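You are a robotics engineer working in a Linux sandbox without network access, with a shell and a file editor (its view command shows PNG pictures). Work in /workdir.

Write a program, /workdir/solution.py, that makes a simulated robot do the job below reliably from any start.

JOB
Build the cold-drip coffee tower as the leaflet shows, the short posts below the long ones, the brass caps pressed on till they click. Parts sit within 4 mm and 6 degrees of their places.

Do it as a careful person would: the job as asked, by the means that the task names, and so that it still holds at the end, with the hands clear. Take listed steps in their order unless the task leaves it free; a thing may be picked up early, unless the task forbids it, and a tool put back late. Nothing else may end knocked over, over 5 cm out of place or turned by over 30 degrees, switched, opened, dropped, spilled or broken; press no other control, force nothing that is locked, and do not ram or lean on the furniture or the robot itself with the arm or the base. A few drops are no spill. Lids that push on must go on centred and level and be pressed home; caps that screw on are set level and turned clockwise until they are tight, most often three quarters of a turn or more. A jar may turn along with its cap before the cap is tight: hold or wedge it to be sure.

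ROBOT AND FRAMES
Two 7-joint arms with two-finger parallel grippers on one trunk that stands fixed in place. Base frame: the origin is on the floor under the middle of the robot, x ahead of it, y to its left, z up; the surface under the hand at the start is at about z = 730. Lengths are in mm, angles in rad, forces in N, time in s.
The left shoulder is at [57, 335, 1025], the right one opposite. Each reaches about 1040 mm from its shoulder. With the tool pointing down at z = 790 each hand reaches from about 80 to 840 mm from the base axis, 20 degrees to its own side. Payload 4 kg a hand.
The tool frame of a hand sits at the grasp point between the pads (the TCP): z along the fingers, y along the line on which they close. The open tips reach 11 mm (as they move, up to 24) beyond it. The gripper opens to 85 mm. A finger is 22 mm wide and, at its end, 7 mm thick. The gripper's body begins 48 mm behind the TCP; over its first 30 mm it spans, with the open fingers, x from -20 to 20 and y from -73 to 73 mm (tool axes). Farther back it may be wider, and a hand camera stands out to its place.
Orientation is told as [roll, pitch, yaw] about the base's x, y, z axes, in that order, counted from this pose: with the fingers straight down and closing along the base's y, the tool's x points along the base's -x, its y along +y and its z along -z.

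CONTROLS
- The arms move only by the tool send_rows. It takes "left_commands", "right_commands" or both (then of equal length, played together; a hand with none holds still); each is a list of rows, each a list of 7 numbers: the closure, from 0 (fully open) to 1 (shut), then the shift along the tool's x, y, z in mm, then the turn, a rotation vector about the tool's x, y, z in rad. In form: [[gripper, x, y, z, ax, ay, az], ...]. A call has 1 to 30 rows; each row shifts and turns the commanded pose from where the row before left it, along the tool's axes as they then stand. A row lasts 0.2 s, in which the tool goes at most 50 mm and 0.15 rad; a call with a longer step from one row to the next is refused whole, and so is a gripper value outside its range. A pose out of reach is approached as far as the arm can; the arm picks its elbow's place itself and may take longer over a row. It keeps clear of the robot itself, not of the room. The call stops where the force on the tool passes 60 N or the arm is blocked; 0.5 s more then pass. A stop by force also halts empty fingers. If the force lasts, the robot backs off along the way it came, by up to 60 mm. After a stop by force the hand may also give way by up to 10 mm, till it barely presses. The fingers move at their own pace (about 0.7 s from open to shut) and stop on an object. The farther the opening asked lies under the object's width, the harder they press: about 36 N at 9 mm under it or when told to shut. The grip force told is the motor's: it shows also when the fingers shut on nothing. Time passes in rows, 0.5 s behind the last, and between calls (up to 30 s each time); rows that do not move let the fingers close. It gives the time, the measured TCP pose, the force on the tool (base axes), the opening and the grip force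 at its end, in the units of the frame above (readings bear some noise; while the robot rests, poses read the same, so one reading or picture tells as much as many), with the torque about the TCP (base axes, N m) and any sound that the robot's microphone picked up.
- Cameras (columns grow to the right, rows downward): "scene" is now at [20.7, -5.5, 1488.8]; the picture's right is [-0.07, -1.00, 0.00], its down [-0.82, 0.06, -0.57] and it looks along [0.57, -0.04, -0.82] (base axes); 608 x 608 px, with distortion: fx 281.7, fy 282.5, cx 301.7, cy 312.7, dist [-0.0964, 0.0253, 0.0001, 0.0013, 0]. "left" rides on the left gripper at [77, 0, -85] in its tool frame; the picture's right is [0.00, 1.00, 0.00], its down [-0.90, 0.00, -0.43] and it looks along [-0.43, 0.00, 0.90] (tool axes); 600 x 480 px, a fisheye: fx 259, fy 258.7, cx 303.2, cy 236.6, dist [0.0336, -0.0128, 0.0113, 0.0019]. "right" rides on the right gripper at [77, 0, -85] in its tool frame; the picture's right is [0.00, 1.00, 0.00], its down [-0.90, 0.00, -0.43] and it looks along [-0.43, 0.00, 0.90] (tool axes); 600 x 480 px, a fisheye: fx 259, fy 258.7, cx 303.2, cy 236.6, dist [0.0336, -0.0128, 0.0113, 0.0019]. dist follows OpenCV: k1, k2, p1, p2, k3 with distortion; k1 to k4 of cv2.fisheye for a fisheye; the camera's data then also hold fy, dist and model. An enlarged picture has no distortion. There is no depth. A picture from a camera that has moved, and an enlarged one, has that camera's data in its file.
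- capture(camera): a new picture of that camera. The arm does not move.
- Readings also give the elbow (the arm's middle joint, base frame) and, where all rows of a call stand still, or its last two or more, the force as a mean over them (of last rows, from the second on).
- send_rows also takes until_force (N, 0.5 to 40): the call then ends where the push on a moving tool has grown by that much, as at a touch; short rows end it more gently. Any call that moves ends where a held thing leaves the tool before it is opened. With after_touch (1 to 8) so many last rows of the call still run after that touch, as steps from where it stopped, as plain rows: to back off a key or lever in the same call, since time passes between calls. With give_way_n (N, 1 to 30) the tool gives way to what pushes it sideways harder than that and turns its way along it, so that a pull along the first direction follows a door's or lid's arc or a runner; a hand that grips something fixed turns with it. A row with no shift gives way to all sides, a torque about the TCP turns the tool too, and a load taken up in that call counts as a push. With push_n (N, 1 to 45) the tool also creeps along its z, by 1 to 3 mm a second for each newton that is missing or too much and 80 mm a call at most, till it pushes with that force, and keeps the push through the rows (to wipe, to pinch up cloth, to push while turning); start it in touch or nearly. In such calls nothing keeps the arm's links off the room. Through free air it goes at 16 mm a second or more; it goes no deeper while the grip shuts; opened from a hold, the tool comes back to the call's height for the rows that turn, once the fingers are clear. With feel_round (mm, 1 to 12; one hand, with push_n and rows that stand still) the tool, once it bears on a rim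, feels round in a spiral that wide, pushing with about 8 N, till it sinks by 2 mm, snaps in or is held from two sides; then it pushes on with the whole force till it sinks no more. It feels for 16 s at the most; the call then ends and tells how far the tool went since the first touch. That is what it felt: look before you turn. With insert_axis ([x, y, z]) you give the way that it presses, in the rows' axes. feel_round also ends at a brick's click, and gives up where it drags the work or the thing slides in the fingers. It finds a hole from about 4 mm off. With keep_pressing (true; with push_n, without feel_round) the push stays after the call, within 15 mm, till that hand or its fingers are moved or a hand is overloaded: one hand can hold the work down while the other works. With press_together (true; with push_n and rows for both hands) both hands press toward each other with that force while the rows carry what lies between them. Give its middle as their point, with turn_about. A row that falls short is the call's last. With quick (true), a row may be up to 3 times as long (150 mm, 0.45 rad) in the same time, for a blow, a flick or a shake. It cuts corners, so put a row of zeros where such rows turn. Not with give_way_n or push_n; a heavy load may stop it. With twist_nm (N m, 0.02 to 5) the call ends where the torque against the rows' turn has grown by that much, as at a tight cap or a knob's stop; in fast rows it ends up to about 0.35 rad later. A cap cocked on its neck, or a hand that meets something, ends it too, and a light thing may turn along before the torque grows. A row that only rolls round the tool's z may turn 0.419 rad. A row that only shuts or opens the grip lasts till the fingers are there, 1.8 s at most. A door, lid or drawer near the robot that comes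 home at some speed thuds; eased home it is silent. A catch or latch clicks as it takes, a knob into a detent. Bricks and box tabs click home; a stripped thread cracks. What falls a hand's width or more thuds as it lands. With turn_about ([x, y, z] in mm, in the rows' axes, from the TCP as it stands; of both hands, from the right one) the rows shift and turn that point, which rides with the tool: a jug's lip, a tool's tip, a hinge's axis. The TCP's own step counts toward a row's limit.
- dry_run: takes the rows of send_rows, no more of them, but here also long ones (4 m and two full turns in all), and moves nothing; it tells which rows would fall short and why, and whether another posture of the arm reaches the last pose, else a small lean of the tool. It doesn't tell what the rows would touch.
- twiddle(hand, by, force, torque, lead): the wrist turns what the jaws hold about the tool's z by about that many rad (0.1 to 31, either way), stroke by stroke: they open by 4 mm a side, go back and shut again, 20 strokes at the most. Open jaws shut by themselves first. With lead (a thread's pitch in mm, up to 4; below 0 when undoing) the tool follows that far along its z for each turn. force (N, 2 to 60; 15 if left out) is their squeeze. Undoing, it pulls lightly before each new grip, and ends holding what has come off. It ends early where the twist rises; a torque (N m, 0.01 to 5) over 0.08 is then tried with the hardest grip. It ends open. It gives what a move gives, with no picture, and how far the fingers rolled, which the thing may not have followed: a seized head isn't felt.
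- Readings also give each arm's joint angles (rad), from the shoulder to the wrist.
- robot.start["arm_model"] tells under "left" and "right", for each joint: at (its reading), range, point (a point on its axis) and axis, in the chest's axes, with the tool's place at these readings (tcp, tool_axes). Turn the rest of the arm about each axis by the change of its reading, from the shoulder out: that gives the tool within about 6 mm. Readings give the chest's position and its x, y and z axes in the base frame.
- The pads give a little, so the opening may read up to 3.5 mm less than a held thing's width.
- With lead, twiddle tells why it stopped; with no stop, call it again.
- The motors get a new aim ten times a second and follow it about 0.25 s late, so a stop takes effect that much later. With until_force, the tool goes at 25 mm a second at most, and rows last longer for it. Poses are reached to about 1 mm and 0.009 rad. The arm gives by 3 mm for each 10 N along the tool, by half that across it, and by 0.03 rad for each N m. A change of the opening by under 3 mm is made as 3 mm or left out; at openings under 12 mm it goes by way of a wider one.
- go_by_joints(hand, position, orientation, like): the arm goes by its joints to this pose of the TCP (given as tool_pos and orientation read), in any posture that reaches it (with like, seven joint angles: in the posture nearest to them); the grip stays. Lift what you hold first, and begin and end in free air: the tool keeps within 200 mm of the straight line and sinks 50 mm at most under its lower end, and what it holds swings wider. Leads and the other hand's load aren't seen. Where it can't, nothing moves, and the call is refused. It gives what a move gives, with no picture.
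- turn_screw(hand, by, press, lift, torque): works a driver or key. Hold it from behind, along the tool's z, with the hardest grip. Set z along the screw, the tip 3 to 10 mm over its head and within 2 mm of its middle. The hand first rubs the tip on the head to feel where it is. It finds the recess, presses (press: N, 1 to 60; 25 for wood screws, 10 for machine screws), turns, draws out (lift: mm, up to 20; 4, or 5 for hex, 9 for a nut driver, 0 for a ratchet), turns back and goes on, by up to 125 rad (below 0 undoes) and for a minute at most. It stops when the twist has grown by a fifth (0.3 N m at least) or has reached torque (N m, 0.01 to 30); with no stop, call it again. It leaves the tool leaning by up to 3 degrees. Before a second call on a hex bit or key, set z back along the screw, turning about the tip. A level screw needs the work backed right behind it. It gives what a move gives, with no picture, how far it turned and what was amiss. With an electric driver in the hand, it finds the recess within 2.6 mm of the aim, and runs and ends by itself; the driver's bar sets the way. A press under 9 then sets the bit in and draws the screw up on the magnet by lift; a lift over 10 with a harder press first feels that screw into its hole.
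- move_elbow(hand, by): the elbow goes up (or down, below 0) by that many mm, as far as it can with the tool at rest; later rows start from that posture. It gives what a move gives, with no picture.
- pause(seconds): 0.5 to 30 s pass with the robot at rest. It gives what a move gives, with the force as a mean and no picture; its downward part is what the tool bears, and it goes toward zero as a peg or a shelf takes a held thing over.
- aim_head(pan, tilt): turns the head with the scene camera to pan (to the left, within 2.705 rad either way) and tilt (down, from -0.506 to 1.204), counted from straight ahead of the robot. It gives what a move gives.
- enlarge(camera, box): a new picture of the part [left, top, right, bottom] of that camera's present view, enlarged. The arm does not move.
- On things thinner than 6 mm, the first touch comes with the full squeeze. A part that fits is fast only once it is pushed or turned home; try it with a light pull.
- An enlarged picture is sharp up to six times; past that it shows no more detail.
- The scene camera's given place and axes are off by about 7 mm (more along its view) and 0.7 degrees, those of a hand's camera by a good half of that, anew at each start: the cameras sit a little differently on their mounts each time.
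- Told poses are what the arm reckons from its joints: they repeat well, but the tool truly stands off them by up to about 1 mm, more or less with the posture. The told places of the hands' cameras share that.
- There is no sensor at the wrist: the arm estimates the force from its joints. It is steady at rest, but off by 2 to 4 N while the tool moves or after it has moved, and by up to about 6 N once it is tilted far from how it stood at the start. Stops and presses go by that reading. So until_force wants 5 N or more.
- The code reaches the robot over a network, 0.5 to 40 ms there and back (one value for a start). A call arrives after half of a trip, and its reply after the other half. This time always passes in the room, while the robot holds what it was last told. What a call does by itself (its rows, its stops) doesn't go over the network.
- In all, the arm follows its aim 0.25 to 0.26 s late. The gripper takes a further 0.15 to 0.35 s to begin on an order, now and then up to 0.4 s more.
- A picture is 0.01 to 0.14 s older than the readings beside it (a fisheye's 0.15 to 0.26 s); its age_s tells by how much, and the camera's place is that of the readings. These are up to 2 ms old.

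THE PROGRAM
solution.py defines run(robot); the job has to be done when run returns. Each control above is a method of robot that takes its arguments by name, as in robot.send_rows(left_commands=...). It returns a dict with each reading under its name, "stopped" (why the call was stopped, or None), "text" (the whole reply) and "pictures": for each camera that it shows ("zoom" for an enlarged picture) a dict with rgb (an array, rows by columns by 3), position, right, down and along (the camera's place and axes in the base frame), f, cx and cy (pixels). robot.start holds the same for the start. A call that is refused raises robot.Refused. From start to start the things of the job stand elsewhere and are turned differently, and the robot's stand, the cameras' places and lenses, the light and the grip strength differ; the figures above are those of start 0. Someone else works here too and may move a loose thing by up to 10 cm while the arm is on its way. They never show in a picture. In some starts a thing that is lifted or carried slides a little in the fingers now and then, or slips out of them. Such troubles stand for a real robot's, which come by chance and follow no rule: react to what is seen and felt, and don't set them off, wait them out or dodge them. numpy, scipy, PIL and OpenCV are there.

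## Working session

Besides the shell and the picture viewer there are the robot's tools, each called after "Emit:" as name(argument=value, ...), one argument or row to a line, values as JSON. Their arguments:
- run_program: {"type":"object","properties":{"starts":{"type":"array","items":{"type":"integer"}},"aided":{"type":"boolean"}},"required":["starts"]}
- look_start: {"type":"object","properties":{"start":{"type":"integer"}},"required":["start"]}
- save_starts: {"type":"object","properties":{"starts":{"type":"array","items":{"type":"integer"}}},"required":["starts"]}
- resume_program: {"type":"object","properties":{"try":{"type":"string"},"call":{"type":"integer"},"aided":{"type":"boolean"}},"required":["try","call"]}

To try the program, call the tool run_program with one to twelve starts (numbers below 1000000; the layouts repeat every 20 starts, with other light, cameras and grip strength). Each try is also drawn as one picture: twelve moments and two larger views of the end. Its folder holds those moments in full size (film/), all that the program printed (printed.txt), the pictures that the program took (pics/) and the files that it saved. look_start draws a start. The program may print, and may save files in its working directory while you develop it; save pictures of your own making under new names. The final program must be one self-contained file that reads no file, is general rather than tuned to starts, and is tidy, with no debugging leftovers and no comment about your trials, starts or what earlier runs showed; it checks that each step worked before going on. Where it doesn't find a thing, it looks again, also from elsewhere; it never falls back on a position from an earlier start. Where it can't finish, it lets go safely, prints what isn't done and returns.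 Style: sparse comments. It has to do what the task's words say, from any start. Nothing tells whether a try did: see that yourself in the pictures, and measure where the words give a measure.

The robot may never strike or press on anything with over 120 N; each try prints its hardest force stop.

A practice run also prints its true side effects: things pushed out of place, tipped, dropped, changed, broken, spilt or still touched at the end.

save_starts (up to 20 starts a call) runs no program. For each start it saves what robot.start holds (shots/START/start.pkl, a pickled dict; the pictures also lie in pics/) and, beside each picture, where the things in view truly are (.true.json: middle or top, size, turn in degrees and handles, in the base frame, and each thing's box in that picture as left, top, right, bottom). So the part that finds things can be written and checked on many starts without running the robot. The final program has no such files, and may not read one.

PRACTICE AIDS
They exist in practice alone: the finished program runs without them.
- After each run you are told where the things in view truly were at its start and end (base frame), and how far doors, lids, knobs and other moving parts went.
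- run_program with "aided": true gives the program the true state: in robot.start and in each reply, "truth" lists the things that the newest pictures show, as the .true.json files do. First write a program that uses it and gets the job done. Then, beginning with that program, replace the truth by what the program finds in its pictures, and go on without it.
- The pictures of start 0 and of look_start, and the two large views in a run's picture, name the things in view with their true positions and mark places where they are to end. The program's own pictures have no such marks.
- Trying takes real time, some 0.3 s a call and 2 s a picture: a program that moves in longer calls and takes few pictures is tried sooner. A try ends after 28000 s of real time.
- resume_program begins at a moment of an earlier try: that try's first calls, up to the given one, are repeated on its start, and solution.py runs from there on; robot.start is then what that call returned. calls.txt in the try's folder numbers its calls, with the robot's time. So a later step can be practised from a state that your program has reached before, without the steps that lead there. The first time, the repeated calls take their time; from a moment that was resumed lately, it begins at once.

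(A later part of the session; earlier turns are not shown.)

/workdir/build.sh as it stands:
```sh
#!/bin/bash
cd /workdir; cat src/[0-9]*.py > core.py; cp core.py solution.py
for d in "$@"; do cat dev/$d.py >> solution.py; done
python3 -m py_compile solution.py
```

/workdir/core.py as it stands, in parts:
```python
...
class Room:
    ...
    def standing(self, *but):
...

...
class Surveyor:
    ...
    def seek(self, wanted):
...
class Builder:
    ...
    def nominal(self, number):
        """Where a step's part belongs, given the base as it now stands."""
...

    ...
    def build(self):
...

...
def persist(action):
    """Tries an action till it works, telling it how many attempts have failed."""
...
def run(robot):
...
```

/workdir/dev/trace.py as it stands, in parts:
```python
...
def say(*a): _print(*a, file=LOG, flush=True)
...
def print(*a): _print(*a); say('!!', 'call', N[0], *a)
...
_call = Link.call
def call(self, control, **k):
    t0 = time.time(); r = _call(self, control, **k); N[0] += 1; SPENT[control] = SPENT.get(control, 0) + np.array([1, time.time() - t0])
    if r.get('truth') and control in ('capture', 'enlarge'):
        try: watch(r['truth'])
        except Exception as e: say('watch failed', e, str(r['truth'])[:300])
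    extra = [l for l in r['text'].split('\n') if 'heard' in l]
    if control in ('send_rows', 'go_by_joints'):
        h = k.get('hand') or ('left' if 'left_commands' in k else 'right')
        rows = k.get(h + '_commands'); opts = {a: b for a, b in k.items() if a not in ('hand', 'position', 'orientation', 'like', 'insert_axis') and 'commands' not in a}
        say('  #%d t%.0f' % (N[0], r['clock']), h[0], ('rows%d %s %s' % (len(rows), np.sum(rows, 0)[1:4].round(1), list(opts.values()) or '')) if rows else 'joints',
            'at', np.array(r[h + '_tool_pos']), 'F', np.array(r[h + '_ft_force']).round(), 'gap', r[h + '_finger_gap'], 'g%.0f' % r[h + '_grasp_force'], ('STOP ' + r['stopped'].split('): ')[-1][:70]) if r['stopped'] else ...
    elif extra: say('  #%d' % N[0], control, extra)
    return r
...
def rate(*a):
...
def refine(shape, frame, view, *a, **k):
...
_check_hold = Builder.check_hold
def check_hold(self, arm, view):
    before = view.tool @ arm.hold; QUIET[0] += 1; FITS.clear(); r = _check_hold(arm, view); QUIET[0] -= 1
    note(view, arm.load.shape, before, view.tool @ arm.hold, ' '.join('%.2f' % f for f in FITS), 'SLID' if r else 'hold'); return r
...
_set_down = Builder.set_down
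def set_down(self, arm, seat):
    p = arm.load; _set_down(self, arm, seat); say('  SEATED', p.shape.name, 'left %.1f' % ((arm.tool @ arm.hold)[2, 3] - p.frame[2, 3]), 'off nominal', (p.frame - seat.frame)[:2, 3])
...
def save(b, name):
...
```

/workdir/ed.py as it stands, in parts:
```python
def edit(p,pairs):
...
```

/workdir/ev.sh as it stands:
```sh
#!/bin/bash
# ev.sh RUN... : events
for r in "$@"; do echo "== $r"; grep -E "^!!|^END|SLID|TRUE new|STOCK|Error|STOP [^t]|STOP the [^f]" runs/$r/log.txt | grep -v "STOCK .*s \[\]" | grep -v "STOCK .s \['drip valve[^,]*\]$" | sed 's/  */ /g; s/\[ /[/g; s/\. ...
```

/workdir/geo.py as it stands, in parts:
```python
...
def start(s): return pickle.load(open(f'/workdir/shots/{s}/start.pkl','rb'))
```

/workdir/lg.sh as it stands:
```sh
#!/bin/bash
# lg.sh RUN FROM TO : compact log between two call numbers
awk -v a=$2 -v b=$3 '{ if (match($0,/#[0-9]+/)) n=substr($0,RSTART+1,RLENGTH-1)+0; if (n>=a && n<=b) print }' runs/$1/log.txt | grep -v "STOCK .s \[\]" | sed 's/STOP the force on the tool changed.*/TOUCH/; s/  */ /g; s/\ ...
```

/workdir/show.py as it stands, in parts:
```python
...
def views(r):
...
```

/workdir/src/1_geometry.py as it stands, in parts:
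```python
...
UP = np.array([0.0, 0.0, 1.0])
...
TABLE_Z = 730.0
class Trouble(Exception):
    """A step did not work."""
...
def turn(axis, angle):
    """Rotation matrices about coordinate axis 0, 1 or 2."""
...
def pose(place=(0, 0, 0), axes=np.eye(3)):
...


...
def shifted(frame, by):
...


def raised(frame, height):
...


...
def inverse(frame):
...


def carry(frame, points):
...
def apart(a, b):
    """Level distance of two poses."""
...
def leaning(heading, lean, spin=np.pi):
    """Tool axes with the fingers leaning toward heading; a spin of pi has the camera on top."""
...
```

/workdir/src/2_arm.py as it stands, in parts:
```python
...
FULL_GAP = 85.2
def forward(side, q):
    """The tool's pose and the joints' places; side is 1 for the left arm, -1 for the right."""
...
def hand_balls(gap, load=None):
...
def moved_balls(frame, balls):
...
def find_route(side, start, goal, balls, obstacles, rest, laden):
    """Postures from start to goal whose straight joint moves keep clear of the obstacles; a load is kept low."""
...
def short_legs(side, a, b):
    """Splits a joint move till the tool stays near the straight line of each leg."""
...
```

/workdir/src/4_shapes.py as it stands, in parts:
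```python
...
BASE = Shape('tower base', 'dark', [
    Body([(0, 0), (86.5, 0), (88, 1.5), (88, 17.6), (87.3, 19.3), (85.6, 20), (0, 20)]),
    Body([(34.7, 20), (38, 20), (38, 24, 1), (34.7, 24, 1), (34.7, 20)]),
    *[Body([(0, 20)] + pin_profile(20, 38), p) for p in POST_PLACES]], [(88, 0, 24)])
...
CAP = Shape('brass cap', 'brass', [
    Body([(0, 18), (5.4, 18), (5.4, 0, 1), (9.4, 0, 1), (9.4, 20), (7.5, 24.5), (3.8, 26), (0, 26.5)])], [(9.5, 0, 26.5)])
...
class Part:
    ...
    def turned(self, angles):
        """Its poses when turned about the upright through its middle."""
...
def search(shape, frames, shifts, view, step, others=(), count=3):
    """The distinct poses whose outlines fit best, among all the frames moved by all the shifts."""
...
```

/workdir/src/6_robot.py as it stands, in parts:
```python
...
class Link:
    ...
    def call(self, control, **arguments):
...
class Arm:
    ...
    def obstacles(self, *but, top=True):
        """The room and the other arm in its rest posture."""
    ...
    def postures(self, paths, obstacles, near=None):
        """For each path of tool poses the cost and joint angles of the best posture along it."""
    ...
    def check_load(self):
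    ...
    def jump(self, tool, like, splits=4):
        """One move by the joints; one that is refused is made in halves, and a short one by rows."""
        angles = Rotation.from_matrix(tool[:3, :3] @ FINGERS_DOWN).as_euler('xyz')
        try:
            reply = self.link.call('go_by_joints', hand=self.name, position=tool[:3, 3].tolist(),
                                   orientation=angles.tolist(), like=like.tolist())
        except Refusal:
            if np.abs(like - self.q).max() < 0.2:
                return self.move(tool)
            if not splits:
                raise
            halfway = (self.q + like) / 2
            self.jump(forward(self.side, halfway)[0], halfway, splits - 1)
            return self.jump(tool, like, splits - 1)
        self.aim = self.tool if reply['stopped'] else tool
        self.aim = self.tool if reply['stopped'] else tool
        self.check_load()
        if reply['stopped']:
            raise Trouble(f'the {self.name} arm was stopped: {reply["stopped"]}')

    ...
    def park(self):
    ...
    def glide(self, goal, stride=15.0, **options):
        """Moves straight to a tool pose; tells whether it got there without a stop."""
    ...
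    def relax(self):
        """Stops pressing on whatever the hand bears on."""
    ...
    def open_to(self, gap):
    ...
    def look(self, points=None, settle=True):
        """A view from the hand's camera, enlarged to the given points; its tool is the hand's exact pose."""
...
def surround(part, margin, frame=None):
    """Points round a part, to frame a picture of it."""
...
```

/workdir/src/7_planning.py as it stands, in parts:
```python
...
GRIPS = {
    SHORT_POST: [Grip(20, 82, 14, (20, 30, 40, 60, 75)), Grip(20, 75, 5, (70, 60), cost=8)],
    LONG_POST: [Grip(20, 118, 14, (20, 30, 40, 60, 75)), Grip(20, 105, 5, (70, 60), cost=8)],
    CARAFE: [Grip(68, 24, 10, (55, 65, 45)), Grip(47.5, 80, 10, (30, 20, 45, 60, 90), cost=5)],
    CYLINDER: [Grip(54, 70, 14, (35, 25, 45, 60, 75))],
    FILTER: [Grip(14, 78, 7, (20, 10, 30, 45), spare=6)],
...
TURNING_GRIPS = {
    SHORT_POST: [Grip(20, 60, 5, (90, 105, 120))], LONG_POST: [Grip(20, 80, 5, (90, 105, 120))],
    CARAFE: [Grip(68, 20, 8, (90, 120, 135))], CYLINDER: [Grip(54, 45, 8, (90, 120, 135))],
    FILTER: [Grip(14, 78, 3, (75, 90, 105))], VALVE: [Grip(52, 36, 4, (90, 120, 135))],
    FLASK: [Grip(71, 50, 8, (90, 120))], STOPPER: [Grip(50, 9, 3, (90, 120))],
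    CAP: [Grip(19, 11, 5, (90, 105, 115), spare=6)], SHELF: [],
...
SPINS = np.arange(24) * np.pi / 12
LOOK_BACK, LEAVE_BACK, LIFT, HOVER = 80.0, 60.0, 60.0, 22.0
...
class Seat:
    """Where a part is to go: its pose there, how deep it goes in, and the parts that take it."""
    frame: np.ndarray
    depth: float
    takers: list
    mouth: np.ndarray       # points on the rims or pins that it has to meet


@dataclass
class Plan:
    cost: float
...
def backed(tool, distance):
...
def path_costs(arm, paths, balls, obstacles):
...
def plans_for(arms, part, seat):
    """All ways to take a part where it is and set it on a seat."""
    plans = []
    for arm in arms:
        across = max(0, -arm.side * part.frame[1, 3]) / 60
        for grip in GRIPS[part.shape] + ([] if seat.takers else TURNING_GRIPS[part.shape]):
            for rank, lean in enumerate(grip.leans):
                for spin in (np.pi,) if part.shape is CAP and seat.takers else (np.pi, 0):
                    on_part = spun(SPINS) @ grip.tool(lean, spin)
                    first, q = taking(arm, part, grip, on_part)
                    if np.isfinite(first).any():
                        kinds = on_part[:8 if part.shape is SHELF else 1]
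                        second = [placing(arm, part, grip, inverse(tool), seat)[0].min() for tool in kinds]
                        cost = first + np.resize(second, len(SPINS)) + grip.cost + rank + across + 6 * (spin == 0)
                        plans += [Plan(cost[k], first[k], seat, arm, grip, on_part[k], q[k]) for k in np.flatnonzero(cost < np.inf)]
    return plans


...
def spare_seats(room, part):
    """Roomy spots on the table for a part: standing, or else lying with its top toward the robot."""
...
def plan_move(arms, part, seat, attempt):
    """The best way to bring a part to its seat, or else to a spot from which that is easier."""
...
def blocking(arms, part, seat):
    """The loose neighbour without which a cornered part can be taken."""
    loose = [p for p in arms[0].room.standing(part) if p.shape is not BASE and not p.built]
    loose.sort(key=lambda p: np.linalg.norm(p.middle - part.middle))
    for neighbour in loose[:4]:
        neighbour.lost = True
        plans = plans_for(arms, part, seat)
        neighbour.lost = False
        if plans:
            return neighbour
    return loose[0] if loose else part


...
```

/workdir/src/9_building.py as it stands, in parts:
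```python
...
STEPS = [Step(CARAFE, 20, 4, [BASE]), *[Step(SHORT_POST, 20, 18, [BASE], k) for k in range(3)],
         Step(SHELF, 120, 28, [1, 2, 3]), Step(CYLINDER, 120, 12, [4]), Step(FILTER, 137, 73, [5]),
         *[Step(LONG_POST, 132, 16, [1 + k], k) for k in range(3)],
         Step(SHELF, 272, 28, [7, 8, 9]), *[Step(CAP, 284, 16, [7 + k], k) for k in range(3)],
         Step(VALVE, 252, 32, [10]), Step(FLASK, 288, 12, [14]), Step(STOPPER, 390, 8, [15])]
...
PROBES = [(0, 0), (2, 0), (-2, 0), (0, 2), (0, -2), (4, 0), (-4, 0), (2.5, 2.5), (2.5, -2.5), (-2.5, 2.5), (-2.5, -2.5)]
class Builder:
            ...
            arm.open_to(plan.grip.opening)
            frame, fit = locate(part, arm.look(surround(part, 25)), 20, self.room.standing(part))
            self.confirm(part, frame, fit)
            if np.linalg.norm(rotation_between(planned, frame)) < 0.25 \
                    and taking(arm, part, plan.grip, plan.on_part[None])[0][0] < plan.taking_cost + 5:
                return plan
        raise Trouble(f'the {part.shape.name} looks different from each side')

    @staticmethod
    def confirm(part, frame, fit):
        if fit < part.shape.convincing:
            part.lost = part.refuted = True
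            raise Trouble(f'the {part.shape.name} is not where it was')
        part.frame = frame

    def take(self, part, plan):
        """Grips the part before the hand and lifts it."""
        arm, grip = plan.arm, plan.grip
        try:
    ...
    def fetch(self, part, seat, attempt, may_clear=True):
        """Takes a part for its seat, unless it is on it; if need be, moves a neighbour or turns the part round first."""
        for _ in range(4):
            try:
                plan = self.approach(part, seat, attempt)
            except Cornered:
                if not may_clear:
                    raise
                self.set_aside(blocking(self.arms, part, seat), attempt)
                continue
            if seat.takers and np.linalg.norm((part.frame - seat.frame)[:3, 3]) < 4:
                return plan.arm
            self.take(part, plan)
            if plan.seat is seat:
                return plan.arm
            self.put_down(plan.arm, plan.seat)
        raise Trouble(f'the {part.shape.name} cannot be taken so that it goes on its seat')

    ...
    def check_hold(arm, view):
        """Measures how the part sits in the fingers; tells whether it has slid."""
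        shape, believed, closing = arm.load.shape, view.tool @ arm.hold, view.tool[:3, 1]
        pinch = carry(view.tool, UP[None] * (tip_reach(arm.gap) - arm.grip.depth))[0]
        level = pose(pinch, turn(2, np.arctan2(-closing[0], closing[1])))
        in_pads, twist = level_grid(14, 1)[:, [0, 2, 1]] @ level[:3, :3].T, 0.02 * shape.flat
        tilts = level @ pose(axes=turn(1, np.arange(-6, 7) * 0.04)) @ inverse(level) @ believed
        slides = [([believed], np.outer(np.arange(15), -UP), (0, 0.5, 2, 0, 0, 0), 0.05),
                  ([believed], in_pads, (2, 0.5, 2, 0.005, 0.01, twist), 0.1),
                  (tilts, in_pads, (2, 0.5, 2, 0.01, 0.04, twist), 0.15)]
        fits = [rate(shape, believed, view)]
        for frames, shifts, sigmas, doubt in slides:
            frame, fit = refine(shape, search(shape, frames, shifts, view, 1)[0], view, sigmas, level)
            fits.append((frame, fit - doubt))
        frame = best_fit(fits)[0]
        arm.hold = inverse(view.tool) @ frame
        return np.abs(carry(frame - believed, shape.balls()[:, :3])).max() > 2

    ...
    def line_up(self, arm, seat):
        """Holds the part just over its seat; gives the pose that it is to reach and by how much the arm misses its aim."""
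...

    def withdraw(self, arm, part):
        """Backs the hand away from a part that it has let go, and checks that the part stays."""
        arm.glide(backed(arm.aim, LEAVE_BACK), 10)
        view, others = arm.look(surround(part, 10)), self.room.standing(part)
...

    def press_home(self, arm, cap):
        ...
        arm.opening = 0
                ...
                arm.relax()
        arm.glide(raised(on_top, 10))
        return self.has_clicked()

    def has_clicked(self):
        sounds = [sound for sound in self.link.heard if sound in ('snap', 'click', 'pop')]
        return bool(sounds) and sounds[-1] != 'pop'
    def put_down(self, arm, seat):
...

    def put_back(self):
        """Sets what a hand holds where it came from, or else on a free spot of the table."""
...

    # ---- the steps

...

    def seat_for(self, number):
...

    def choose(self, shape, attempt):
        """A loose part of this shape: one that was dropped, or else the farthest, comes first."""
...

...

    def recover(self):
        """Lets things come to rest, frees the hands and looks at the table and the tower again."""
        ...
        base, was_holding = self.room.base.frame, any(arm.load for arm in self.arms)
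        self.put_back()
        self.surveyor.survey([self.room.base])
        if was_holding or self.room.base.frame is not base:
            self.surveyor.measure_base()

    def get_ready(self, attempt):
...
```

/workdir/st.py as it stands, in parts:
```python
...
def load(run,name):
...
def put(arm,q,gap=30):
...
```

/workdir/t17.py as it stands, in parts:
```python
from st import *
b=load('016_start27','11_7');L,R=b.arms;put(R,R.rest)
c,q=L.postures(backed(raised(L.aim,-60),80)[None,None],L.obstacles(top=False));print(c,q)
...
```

```bash
cd /workdir; python3 - <<'E'
from ed import edit
edit('src/6_robot.py',[("        self.aim = self.tool if reply['stopped'] else tool\n        self.aim = self.tool if reply['stopped'] else tool\n","        self.aim = self.tool if reply['stopped'] else tool\n")])
edit('src/7_planning.py',[
('''    for arm in arms:
        across = max(0, -arm.side * part.frame[1, 3]) / 60
        for grip in GRIPS[part.shape] + ([] if seat.takers else TURNING_GRIPS[part.shape]):
''','''    grips = GRIPS[part.shape] + ([] if seat.takers else TURNING_GRIPS[part.shape])
    grips += [replace(grip, spare=3, cost=grip.cost + 10) for grip in grips if not part.shape.flat]
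    for arm in arms:
        across = max(0, -arm.side * part.frame[1, 3]) / 60
        for grip in grips:
'''),
('''    loose = [p for p in arms[0].room.standing(part) if p.shape is not BASE and not p.built]
''','''    loose = [p for p in arms[0].room.standing(part)
             if p.shape is not BASE and not p.built and np.linalg.norm(p.middle - part.middle) < 110 + p.shape.radius]
''')])
edit('src/9_building.py',[
('''    @staticmethod
    def check_hold(arm, view):
''','''    def check_hold(self, arm, view):
'''),
('''        fits = [rate(shape, believed, view)]
''','''        others = self.room.standing()
        fits = [rate(shape, believed, view, others)]
'''),
("refine(shape, search(shape, frames, shifts, view, 1)[0], view, sigmas, level)","refine(shape, search(shape, frames, shifts, view, 1, others)[0], view, sigmas, level, others)"),
(('    def set_down(self, arm, seat):','    def withdraw('),'''    def lower(self, arm, seat, goal, miss):
        """Lowers the held part, trying again a little to the side where it sticks; tells whether it is seated."""
        heading = turn(2, np.arctan2(arm.aim[1, 2], arm.aim[0, 2]))
        for probe in PROBES:
            tool = shifted(goal, heading @ [*probe, 0] - 0.7 * miss) @ inverse(arm.hold)
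            arm.jump(raised(tool, seat.depth + 4), arm.q)
            arm.glide(raised(tool, -6), 4, until_force=12)
            arm.relax()
            view = arm.look(surround(arm.load, 10, arm.tool @ arm.hold))
            slid = self.check_hold(arm, view)
            height_left = (view.tool @ arm.hold - goal)[2, 3]
            if height_left < min(4, 0.6 * seat.depth):
                return True
            arm.glide(raised(arm.aim, seat.depth + 10 - height_left), 8)
            if slid:
                return False
        raise Trouble(f'the {arm.load.shape.name} stuck on the way to its seat')

    def set_down(self, arm, seat):
        """Sets the held part on its seat and lets go."""
        part = arm.load
        for _ in range(3):
            goal, miss = self.line_up(arm, seat)
            if self.lower(arm, seat, goal, miss):
                part.frame, part.held, arm.load = goal, False, None
                return arm.open_to(arm.grip.opening)
        raise Trouble(f'the {part.shape.name} keeps sliding in the fingers')

'''),
('''        arm.glide(raised(on_top, 10))
        return self.has_clicked()
''','''        arm.glide(raised(on_top, 10))
        arm.glide(backed(arm.aim, LEAVE_BACK), 10)
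        if not self.has_clicked():
            raise Trouble('the cap did not click')
'''),
(('    def put_back(self):','    # ---- the steps'),'''    def lay_down(self, arm):
        """Lowers a load onto a free spot, however it sits in the fingers, and lets go there."""
        part, balls = arm.load, moved_balls(arm.hold, arm.load.shape.balls())
        tools = np.array([pose(seat.frame[:3, 3] * [1, 1, 0], leaning(heading, lean, spin)) for seat in spare_seats(self.room, part)
                          for heading in SPINS[::2] for lean in (0, 0.4, 0.8, 1.1) for spin in (np.pi, 0)]).reshape(-1, 4, 4)
        tools = raised(tools, TABLE_Z + 30 - (carry(tools, balls[:, :3])[..., 2] - balls[:, 3]).min(-1))
        cost, q = path_costs(arm, np.stack([tools, raised(tools, -30)], 1), hand_balls(FULL_GAP), arm.obstacles())
        cost += carry(tools @ arm.hold, UP[None] * part.shape.height / 2)[:, 0, 2]
        if not np.isfinite(cost).any():
            raise Trouble(f'there is no room to put the {part.shape.name} down')
        arm.travel(q[cost.argmin()])
        arm.glide(raised(arm.aim, -50), 4, until_force=8)
        arm.relax()
        part.frame, part.held, part.lost, arm.load = arm.tool @ arm.hold, False, True, None
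        arm.open_to(arm.gap + 14)
        arm.glide(backed(arm.aim, LEAVE_BACK), 10)

    def put_back(self):
        """Sets what a hand holds where it came from, or else on a free spot of the table."""
        for arm in self.arms:
            for seat in [self.origin, *spare_seats(self.room, arm.load)[:2]] if arm.load else ():
                with suppress(Trouble):
                    if arm.load:
                        self.put_down(arm, seat)
            if arm.load:
                self.lay_down(arm)

'''),
(('    def choose(self, shape, attempt):','    def recover('),'''    def choose(self, shape, seat, attempt):
        """A loose part of this shape: one on the seat, else one that was dropped, else the farthest."""
        loose = [p for p in self.room.parts if p.shape is shape and not p.built]
        if all(p.lost for p in loose):
            self.surveyor.seek(loose[:1])
        found = sorted([p for p in loose if not p.lost], key=lambda p: (not p.taken, -p.frame[0, 3]))
        return next((p for p in found if seat.holds(p, 15)), found[attempt // 3 % len(found)])

    def do_step(self, number, attempt):
        if attempt:
            self.recover()
        seat = self.seat_for(number)
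        part = self.choose(STEPS[number].shape, seat, attempt)
        arm = self.fetch(part, seat, attempt)
        try:
            if arm.load:
                self.link.heard = []
                self.set_down(arm, seat)
            (self.press_home if part.shape is CAP else self.withdraw)(arm, part)
        except Trouble:
            if part.lost and apart(part.frame, seat.frame) < 15:
                self.room.put(part, seat.frame)
            raise
        part.built, self.built[number] = True, part

'''),
("if seat.takers and np.linalg.norm((part.frame - seat.frame)[:3, 3]) < 4:","if seat.takers and seat.holds(part, 4):"),
('''        self.put_back()
        for arm in self.arms:
            with suppress(Trouble):
                arm.park()
''','''        for action in (self.put_back, *[arm.park for arm in self.arms]):
            with suppress(Trouble):
                action()
''')])
edit('src/7_planning.py',[('''    mouth: np.ndarray       # points on the rims or pins that it has to meet
''','''    mouth: np.ndarray       # points on the rims or pins that it has to meet

    def holds(self, part, slack):
        return np.linalg.norm((part.frame - self.frame)[:3, 3]) < slack and part.frame[2, 2] > 0.99
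''')])
edit('dev/trace.py',[("r = _check_hold(arm, view)","r = _check_hold(self, arm, view)"),
("    t0 = time.time(); r = _call(self, control, **k); N[0] += 1;","""    t0 = time.time()
    try: r = _call(self, control, **k)
    except Refusal as e:
        say('!! REFUSED', N[0], e, str(k)[:400], 'q', self.now.get(k.get('hand', 'left') + '_joint angles')); raise
    N[0] += 1;""")])
E
cat > dev/drop.py <<'E'


# ================= practice: drop parts on purpose to exercise the recovery
DROP = dict(rng=None, at=None, done=set(), chance=0.5)
_take = Builder.take
def take(self, part, plan):
    d = DROP
    if d['rng'] is None: d['rng'] = np.random.default_rng(int(abs(self.link.robot.start['left_tool_pos'][0]) * 10 + self.link.robot.start['pictures']['scene']['f'] * 100))
    d['at'] = None
    if self.done not in d['done'] and plan.seat.takers:
        d['done'].add(self.done)
        if d['rng'].random() < d['chance']: d['at'] = d['rng'].uniform(-0.4, 1)
    _take(self, part, plan)
Builder.take = take
def let_fall(arm):
    DROP['at'] = None; say('!! DROP', N[0], arm.load.shape.name, (arm.tool @ arm.hold)[:3, 3])
    arm.open_to(arm.gap + 8); arm.link.call('pause', seconds=0.6); arm.open_to(0); arm.link.now['stopped'] = 'left the tool'
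_move = Arm.move
def move(self, goal, stride=15.0):
    if self.load and DROP['at'] is not None and DROP['at'] < 0:
        _move(self, raised(self.aim, 60 + 100 * DROP['at']), stride); let_fall(self); self.check_load()
    _move(self, goal, stride)
Arm.move = move
_follow = Arm.follow
def follow(self, goal, tool=None):
    if self.load and DROP['at'] is not None:
        route = np.array(find_route(self.side, self.q, goal, self.balls(), self.obstacles(), self.rest, True))
        s = np.r_[0, np.cumsum(np.abs(np.diff(route, axis=0)).max(1))]; at = DROP['at'] * s[-1]
        stops = [q for q, u in zip(route, s) if u <= at] + [np.array([np.interp(at, s, c) for c in route.T])]
        for a, b in zip(stops, stops[1:]):
            for q in short_legs(self.side, a, b): self.jump(forward(self.side, q)[0], q)
        let_fall(self); self.check_load()
    _follow(self, goal, tool)
Arm.follow = follow
E
./build.sh trace && python3 t17.py | head -8; python3 - <<'E'
import sys; sys.path.insert(0,'/workdir')
from st import *
import time
b=load('016_start25','13_4');L,R=b.arms;put(R,R.rest);put(L,L.rest)
cap=[p for p in b.room.parts if p.shape is CAP and not p.built][0];seat=b.seat_for(13)
for f in (0,np.pi):
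    cap.frame=cap.turned(f);t=time.time()
    try: p=plan_move(b.arms,cap,seat,0);print(cap.frame[:3,3],p.cost,p.grip,p.seat is seat,time.time()-t)
    except Trouble as e: print(e)
b=load('016_start27','11_7');L,R=b.arms;put(R,R.rest);put(L,L.postures(L.aim[None,None],L.obstacles(top=False))[1][0,0],18.8)
class Stop(Exception): pass
def travel(q): print('lay',forward(1,q)[0]@L.hold); raise Stop
L.travel=travel
try: b.lay_down(L)
except Stop: pass
E
```

```text
[0.66] [[[ 0.36  0.54  0.    1.91 -0.21  0.79 -0.88]]]
[1.24] [[[ 0.39  0.57 -0.    1.95 -0.23  0.72 -0.88]]]
[ 0.02  0.87  0.    1.27 -1.44  1.44  2.14]
[316.9   67.12 739.4 ] 31.470550991713335 Grip(width=19, height=11, depth=5, leans=(90, 105, 115), spare=6, offset=0, cost=0) False 1.9444124698638916
[341.43  57.08 739.4 ] 29.478524077504467 Grip(width=19, height=11, depth=5, leans=(90, 105, 115), spare=6, offset=0, cost=0) False 1.9238519668579102
lay [[ -0.01   1.     0.01 649.26]
 [ -0.18   0.01  -0.98 273.85]
 [ -0.98  -0.01   0.18 768.81]
 [  0.     0.     0.     1.  ]]Traceback (most recent call last):
  File "/workdir/t17.py", line 7, in <module>
    route=find_route(1,L.q,post,L.balls(),L.obstacles(),L.rest);print(np.array(route))
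TypeError: find_route() missing 1 required positional argument: 'laden'
```

Emit:
run_program(
  starts=[28,29,30,31],
  aided=true,
)

```text
start 28: the program ran to its end; ended at 957 s after 501 calls; force stops 0; side effects: none; picture: runs/017_start28/film.png
truly, at the start (base frame, mm): tower base middle [490.0, 5.0, 749.0], turned -90.0 degrees; glass carafe middle [316.0, 73.0, 773.0], turned 29.0 degrees; short post middle [355.0, 280.0, 808.0], turned -90.0 degrees; short post middle [355.0, 220.0, 808.0], turned -90.0 degrees; short post middle [355.0, 160.0, 808.0], turned -90.0 degrees; round shelf middle [555.0, 220.0, 736.0], turned -75.0 degrees; long post middle [415.0, 280.0, 828.0], turned -90.0 degrees; long post middle [415.0, 220.0, 828.0], turned -90.0 degrees; long post middle [415.0, 160.0, 828.0], turned -90.0 degrees; round shelf middle [551.0, -201.0, 736.0], turned -93.0 degrees; glass cylinder middle [339.0, -230.0, 775.0], turned -161.0 degrees; coffee filter middle [406.0, -144.0, 772.0], turned 128.0 degrees; drip valve middle [546.0, -410.0, 760.0], turned -69.0 degrees; water flask middle [615.0, -384.0, 811.0], turned -69.0 degrees; flask stopper middle [405.0, -375.0, 745.0], turned -142.0 degrees; brass cap middle [512.0, 390.0, 739.0], turned -168.0 degrees
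truly, at the end (base frame, mm): tower base middle [490.0, 4.0, 749.0], turned -90.0 degrees; glass carafe middle [490.0, 5.0, 793.0], turned 76.0 degrees; short post middle [458.0, -51.0, 814.0], turned 121.0 degrees; short post middle [458.0, 60.0, 814.0], turned -152.0 degrees; short post middle [554.0, 4.0, 814.0], turned -133.0 degrees; round shelf middle [491.0, 4.0, 856.0], turned -90.0 degrees; long post middle [458.0, -51.0, 946.0], turned -103.0 degrees; long post middle [459.0, 60.0, 946.0], turned -152.0 degrees; long post middle [554.0, 4.0, 946.0], turned -92.0 degrees; round shelf middle [490.0, 5.0, 1008.0], turned -90.0 degrees; glass cylinder middle [490.0, 5.0, 895.0], turned 141.0 degrees; coffee filter middle [491.0, 4.0, 909.0], turned 130.0 degrees; drip valve middle [490.0, 4.0, 1006.0], turned 8.0 degrees; water flask middle [490.0, 4.0, 1073.0], turned 68.0 degrees; flask stopper middle [489.0, 4.0, 1135.0], turned -25.0 degrees; brass cap middle [459.0, 60.0, 1028.0], turned 76.0 degrees
The tower is built.

start 29: the program ran to its end; ended at 923 s after 501 calls; force stops 0; side effects: none; picture: runs/017_start29/film.png
truly, at the start (base frame, mm): tower base middle [690.0, -45.0, 749.0], turned -90.0 degrees; glass carafe middle [538.0, -37.0, 773.0], turned -23.0 degrees; short post middle [551.0, 230.0, 808.0], turned -89.0 degrees; short post middle [552.0, 170.0, 808.0], turned -89.0 degrees; short post middle [554.0, 110.0, 808.0], turned -89.0 degrees; round shelf middle [765.0, 180.0, 736.0], turned -75.0 degrees; long post middle [611.0, 231.0, 828.0], turned -89.0 degrees; long post middle [612.0, 171.0, 828.0], turned -89.0 degrees; long post middle [614.0, 111.0, 828.0], turned -89.0 degrees; round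 shelf middle [795.0, -243.0, 736.0], turned -92.0 degrees; glass cylinder middle [568.0, -338.0, 775.0], turned -95.0 degrees; coffee filter middle [545.0, -159.0, 772.0], turned -42.0 degrees; drip valve middle [651.0, -450.0, 760.0], turned -92.0 degrees; water flask middle [725.0, -452.0, 811.0], turned -92.0 degrees; flask stopper middle [533.0, -438.0, 745.0], turned -121.0 degrees; brass cap middle [523.0, 384.0, 739.0], turned -162.0 degrees
truly, at the end (base frame, mm): tower base middle [690.0, -45.0, 749.0], turned -90.0 degrees; glass carafe middle [690.0, -44.0, 793.0], turned -41.0 degrees; short post middle [659.0, -101.0, 814.0], turned -134.0 degrees; short post middle [658.0, 10.0, 814.0], turned -145.0 degrees; short post middle [755.0, -45.0, 814.0], turned -134.0 degrees; round shelf middle [691.0, -45.0, 1008.0], turned -90.0 degrees; long post middle [659.0, -101.0, 946.0], turned -87.0 degrees; long post middle [658.0, 10.0, 946.0], turned -59.0 degrees; long post middle [754.0, -45.0, 946.0], turned -146.0 degrees; round shelf middle [690.0, -44.0, 856.0], turned -90.0 degrees; glass cylinder middle [690.0, -44.0, 895.0], turned -54.0 degrees; coffee filter middle [690.0, -45.0, 909.0], turned -60.0 degrees; drip valve middle [691.0, -44.0, 1006.0], turned -32.0 degrees; water flask middle [691.0, -44.0, 1073.0], turned -4.0 degrees; flask stopper middle [691.0, -44.0, 1135.0], turned 26.0 degrees; brass cap middle [658.0, 10.0, 1028.0], turned 90.0 degrees
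Trouble: the glass cylinder is not where it was.
The tower is built.

start 30: the program ran to its end; ended at 969 s after 524 calls; force stops 0; side effects: none; picture: runs/017_start30/film.png
truly, at the start (base frame, mm): tower base middle [682.0, -99.0, 749.0], turned -87.0 degrees; glass carafe middle [458.0, -93.0, 773.0], turned 69.0 degrees; short post middle [439.0, 175.0, 808.0], turned -99.0 degrees; short post middle [430.0, 115.0, 808.0], turned -99.0 degrees; short post middle [420.0, 56.0, 808.0], turned -99.0 degrees; round shelf middle [670.0, 116.0, 736.0], turned -87.0 degrees; long post middle [498.0, 165.0, 828.0], turned -99.0 degrees; long post middle [489.0, 106.0, 828.0], turned -99.0 degrees; long post middle [480.0, 47.0, 828.0], turned -99.0 degrees; round shelf middle [687.0, -337.0, 736.0], turned -89.0 degrees; glass cylinder middle [543.0, -248.0, 775.0], turned -60.0 degrees; coffee filter middle [536.0, -354.0, 772.0], turned 48.0 degrees; drip valve middle [446.0, -367.0, 754.0], turned 18.0 degrees; water flask middle [637.0, -465.0, 811.0], turned -90.0 degrees; flask stopper middle [523.0, -555.0, 745.0], turned -22.0 degrees; brass cap middle [527.0, 246.0, 739.0], turned 153.0 degrees
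truly, at the end (base frame, mm): tower base middle [682.0, -99.0, 749.0], turned -87.0 degrees; glass carafe middle [683.0, -99.0, 793.0], turned 40.0 degrees; short post middle [746.0, -96.0, 814.0], turned -24.0 degrees; short post middle [654.0, -157.0, 814.0], turned -131.0 degrees; short post middle [647.0, -46.0, 814.0], turned -134.0 degrees; round shelf middle [683.0, -100.0, 1008.0], turned -87.0 degrees; long post middle [746.0, -96.0, 946.0], turned -28.0 degrees; long post middle [653.0, -157.0, 946.0], turned -89.0 degrees; long post middle [647.0, -46.0, 946.0], turned -74.0 degrees; round shelf middle [683.0, -99.0, 856.0], turned -86.0 degrees; glass cylinder middle [683.0, -100.0, 895.0], turned -84.0 degrees; coffee filter middle [684.0, -100.0, 909.0], turned 54.0 degrees; drip valve middle [683.0, -99.0, 1006.0], turned -157.0 degrees; water flask middle [682.0, -100.0, 1073.0], turned 16.0 degrees; flask stopper middle [682.0, -100.0, 1135.0], turned 56.0 degrees; brass cap middle [653.0, -157.0, 1028.0], turned 127.0 degrees
Trouble: the long post slipped out of the fingers.
The tower is built.

start 31: the program ran to its end; ended at 901 s after 479 calls; force stops 0; side effects: none; picture: runs/017_start31/film.png
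truly, at the start (base frame, mm): tower base middle [649.0, 7.0, 749.0], turned -86.0 degrees; glass carafe middle [572.0, -170.0, 773.0], turned -98.0 degrees; short post middle [532.0, 288.0, 808.0], turned -89.0 degrees; short post middle [533.0, 228.0, 808.0], turned -89.0 degrees; short post middle [535.0, 168.0, 808.0], turned -89.0 degrees; round shelf middle [765.0, 245.0, 736.0], turned -77.0 degrees; long post middle [592.0, 289.0, 828.0], turned -89.0 degrees; long post middle [593.0, 229.0, 828.0], turned -89.0 degrees; long post middle [595.0, 169.0, 828.0], turned -89.0 degrees; round shelf middle [774.0, -228.0, 736.0], turned -178.0 degrees; glass cylinder middle [615.0, -292.0, 775.0], turned -93.0 degrees; coffee filter middle [519.0, -264.0, 772.0], turned -70.0 degrees; drip valve middle [689.0, -395.0, 760.0], turned -95.0 degrees; water flask middle [763.0, -401.0, 811.0], turned -95.0 degrees; flask stopper middle [569.0, -401.0, 745.0], turned -57.0 degrees; brass cap middle [649.0, 438.0, 739.0], turned -160.0 degrees
truly, at the end (base frame, mm): tower base middle [649.0, 7.0, 749.0], turned -86.0 degrees; glass carafe middle [650.0, 8.0, 793.0], turned -94.0 degrees; short post middle [614.0, 60.0, 814.0], turned -100.0 degrees; short post middle [621.0, -50.0, 814.0], turned 142.0 degrees; short post middle [713.0, 11.0, 814.0], turned -128.0 degrees; round shelf middle [649.0, 8.0, 1008.0], turned -86.0 degrees; long post middle [613.0, 60.0, 946.0], turned -102.0 degrees; long post middle [621.0, -50.0, 946.0], turned -147.0 degrees; long post middle [714.0, 12.0, 946.0], turned -143.0 degrees; round shelf middle [650.0, 7.0, 856.0], turned 154.0 degrees; glass cylinder middle [650.0, 7.0, 895.0], turned -40.0 degrees; coffee filter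 middle [651.0, 6.0, 909.0], turned -64.0 degrees; drip valve middle [650.0, 8.0, 1006.0], turned -28.0 degrees; water flask middle [649.0, 8.0, 1073.0], turned -15.0 degrees; flask stopper middle [649.0, 9.0, 1135.0], turned 70.0 degrees; brass cap middle [621.0, -50.0, 1028.0], turned 170.0 degrees
The tower is built.
```

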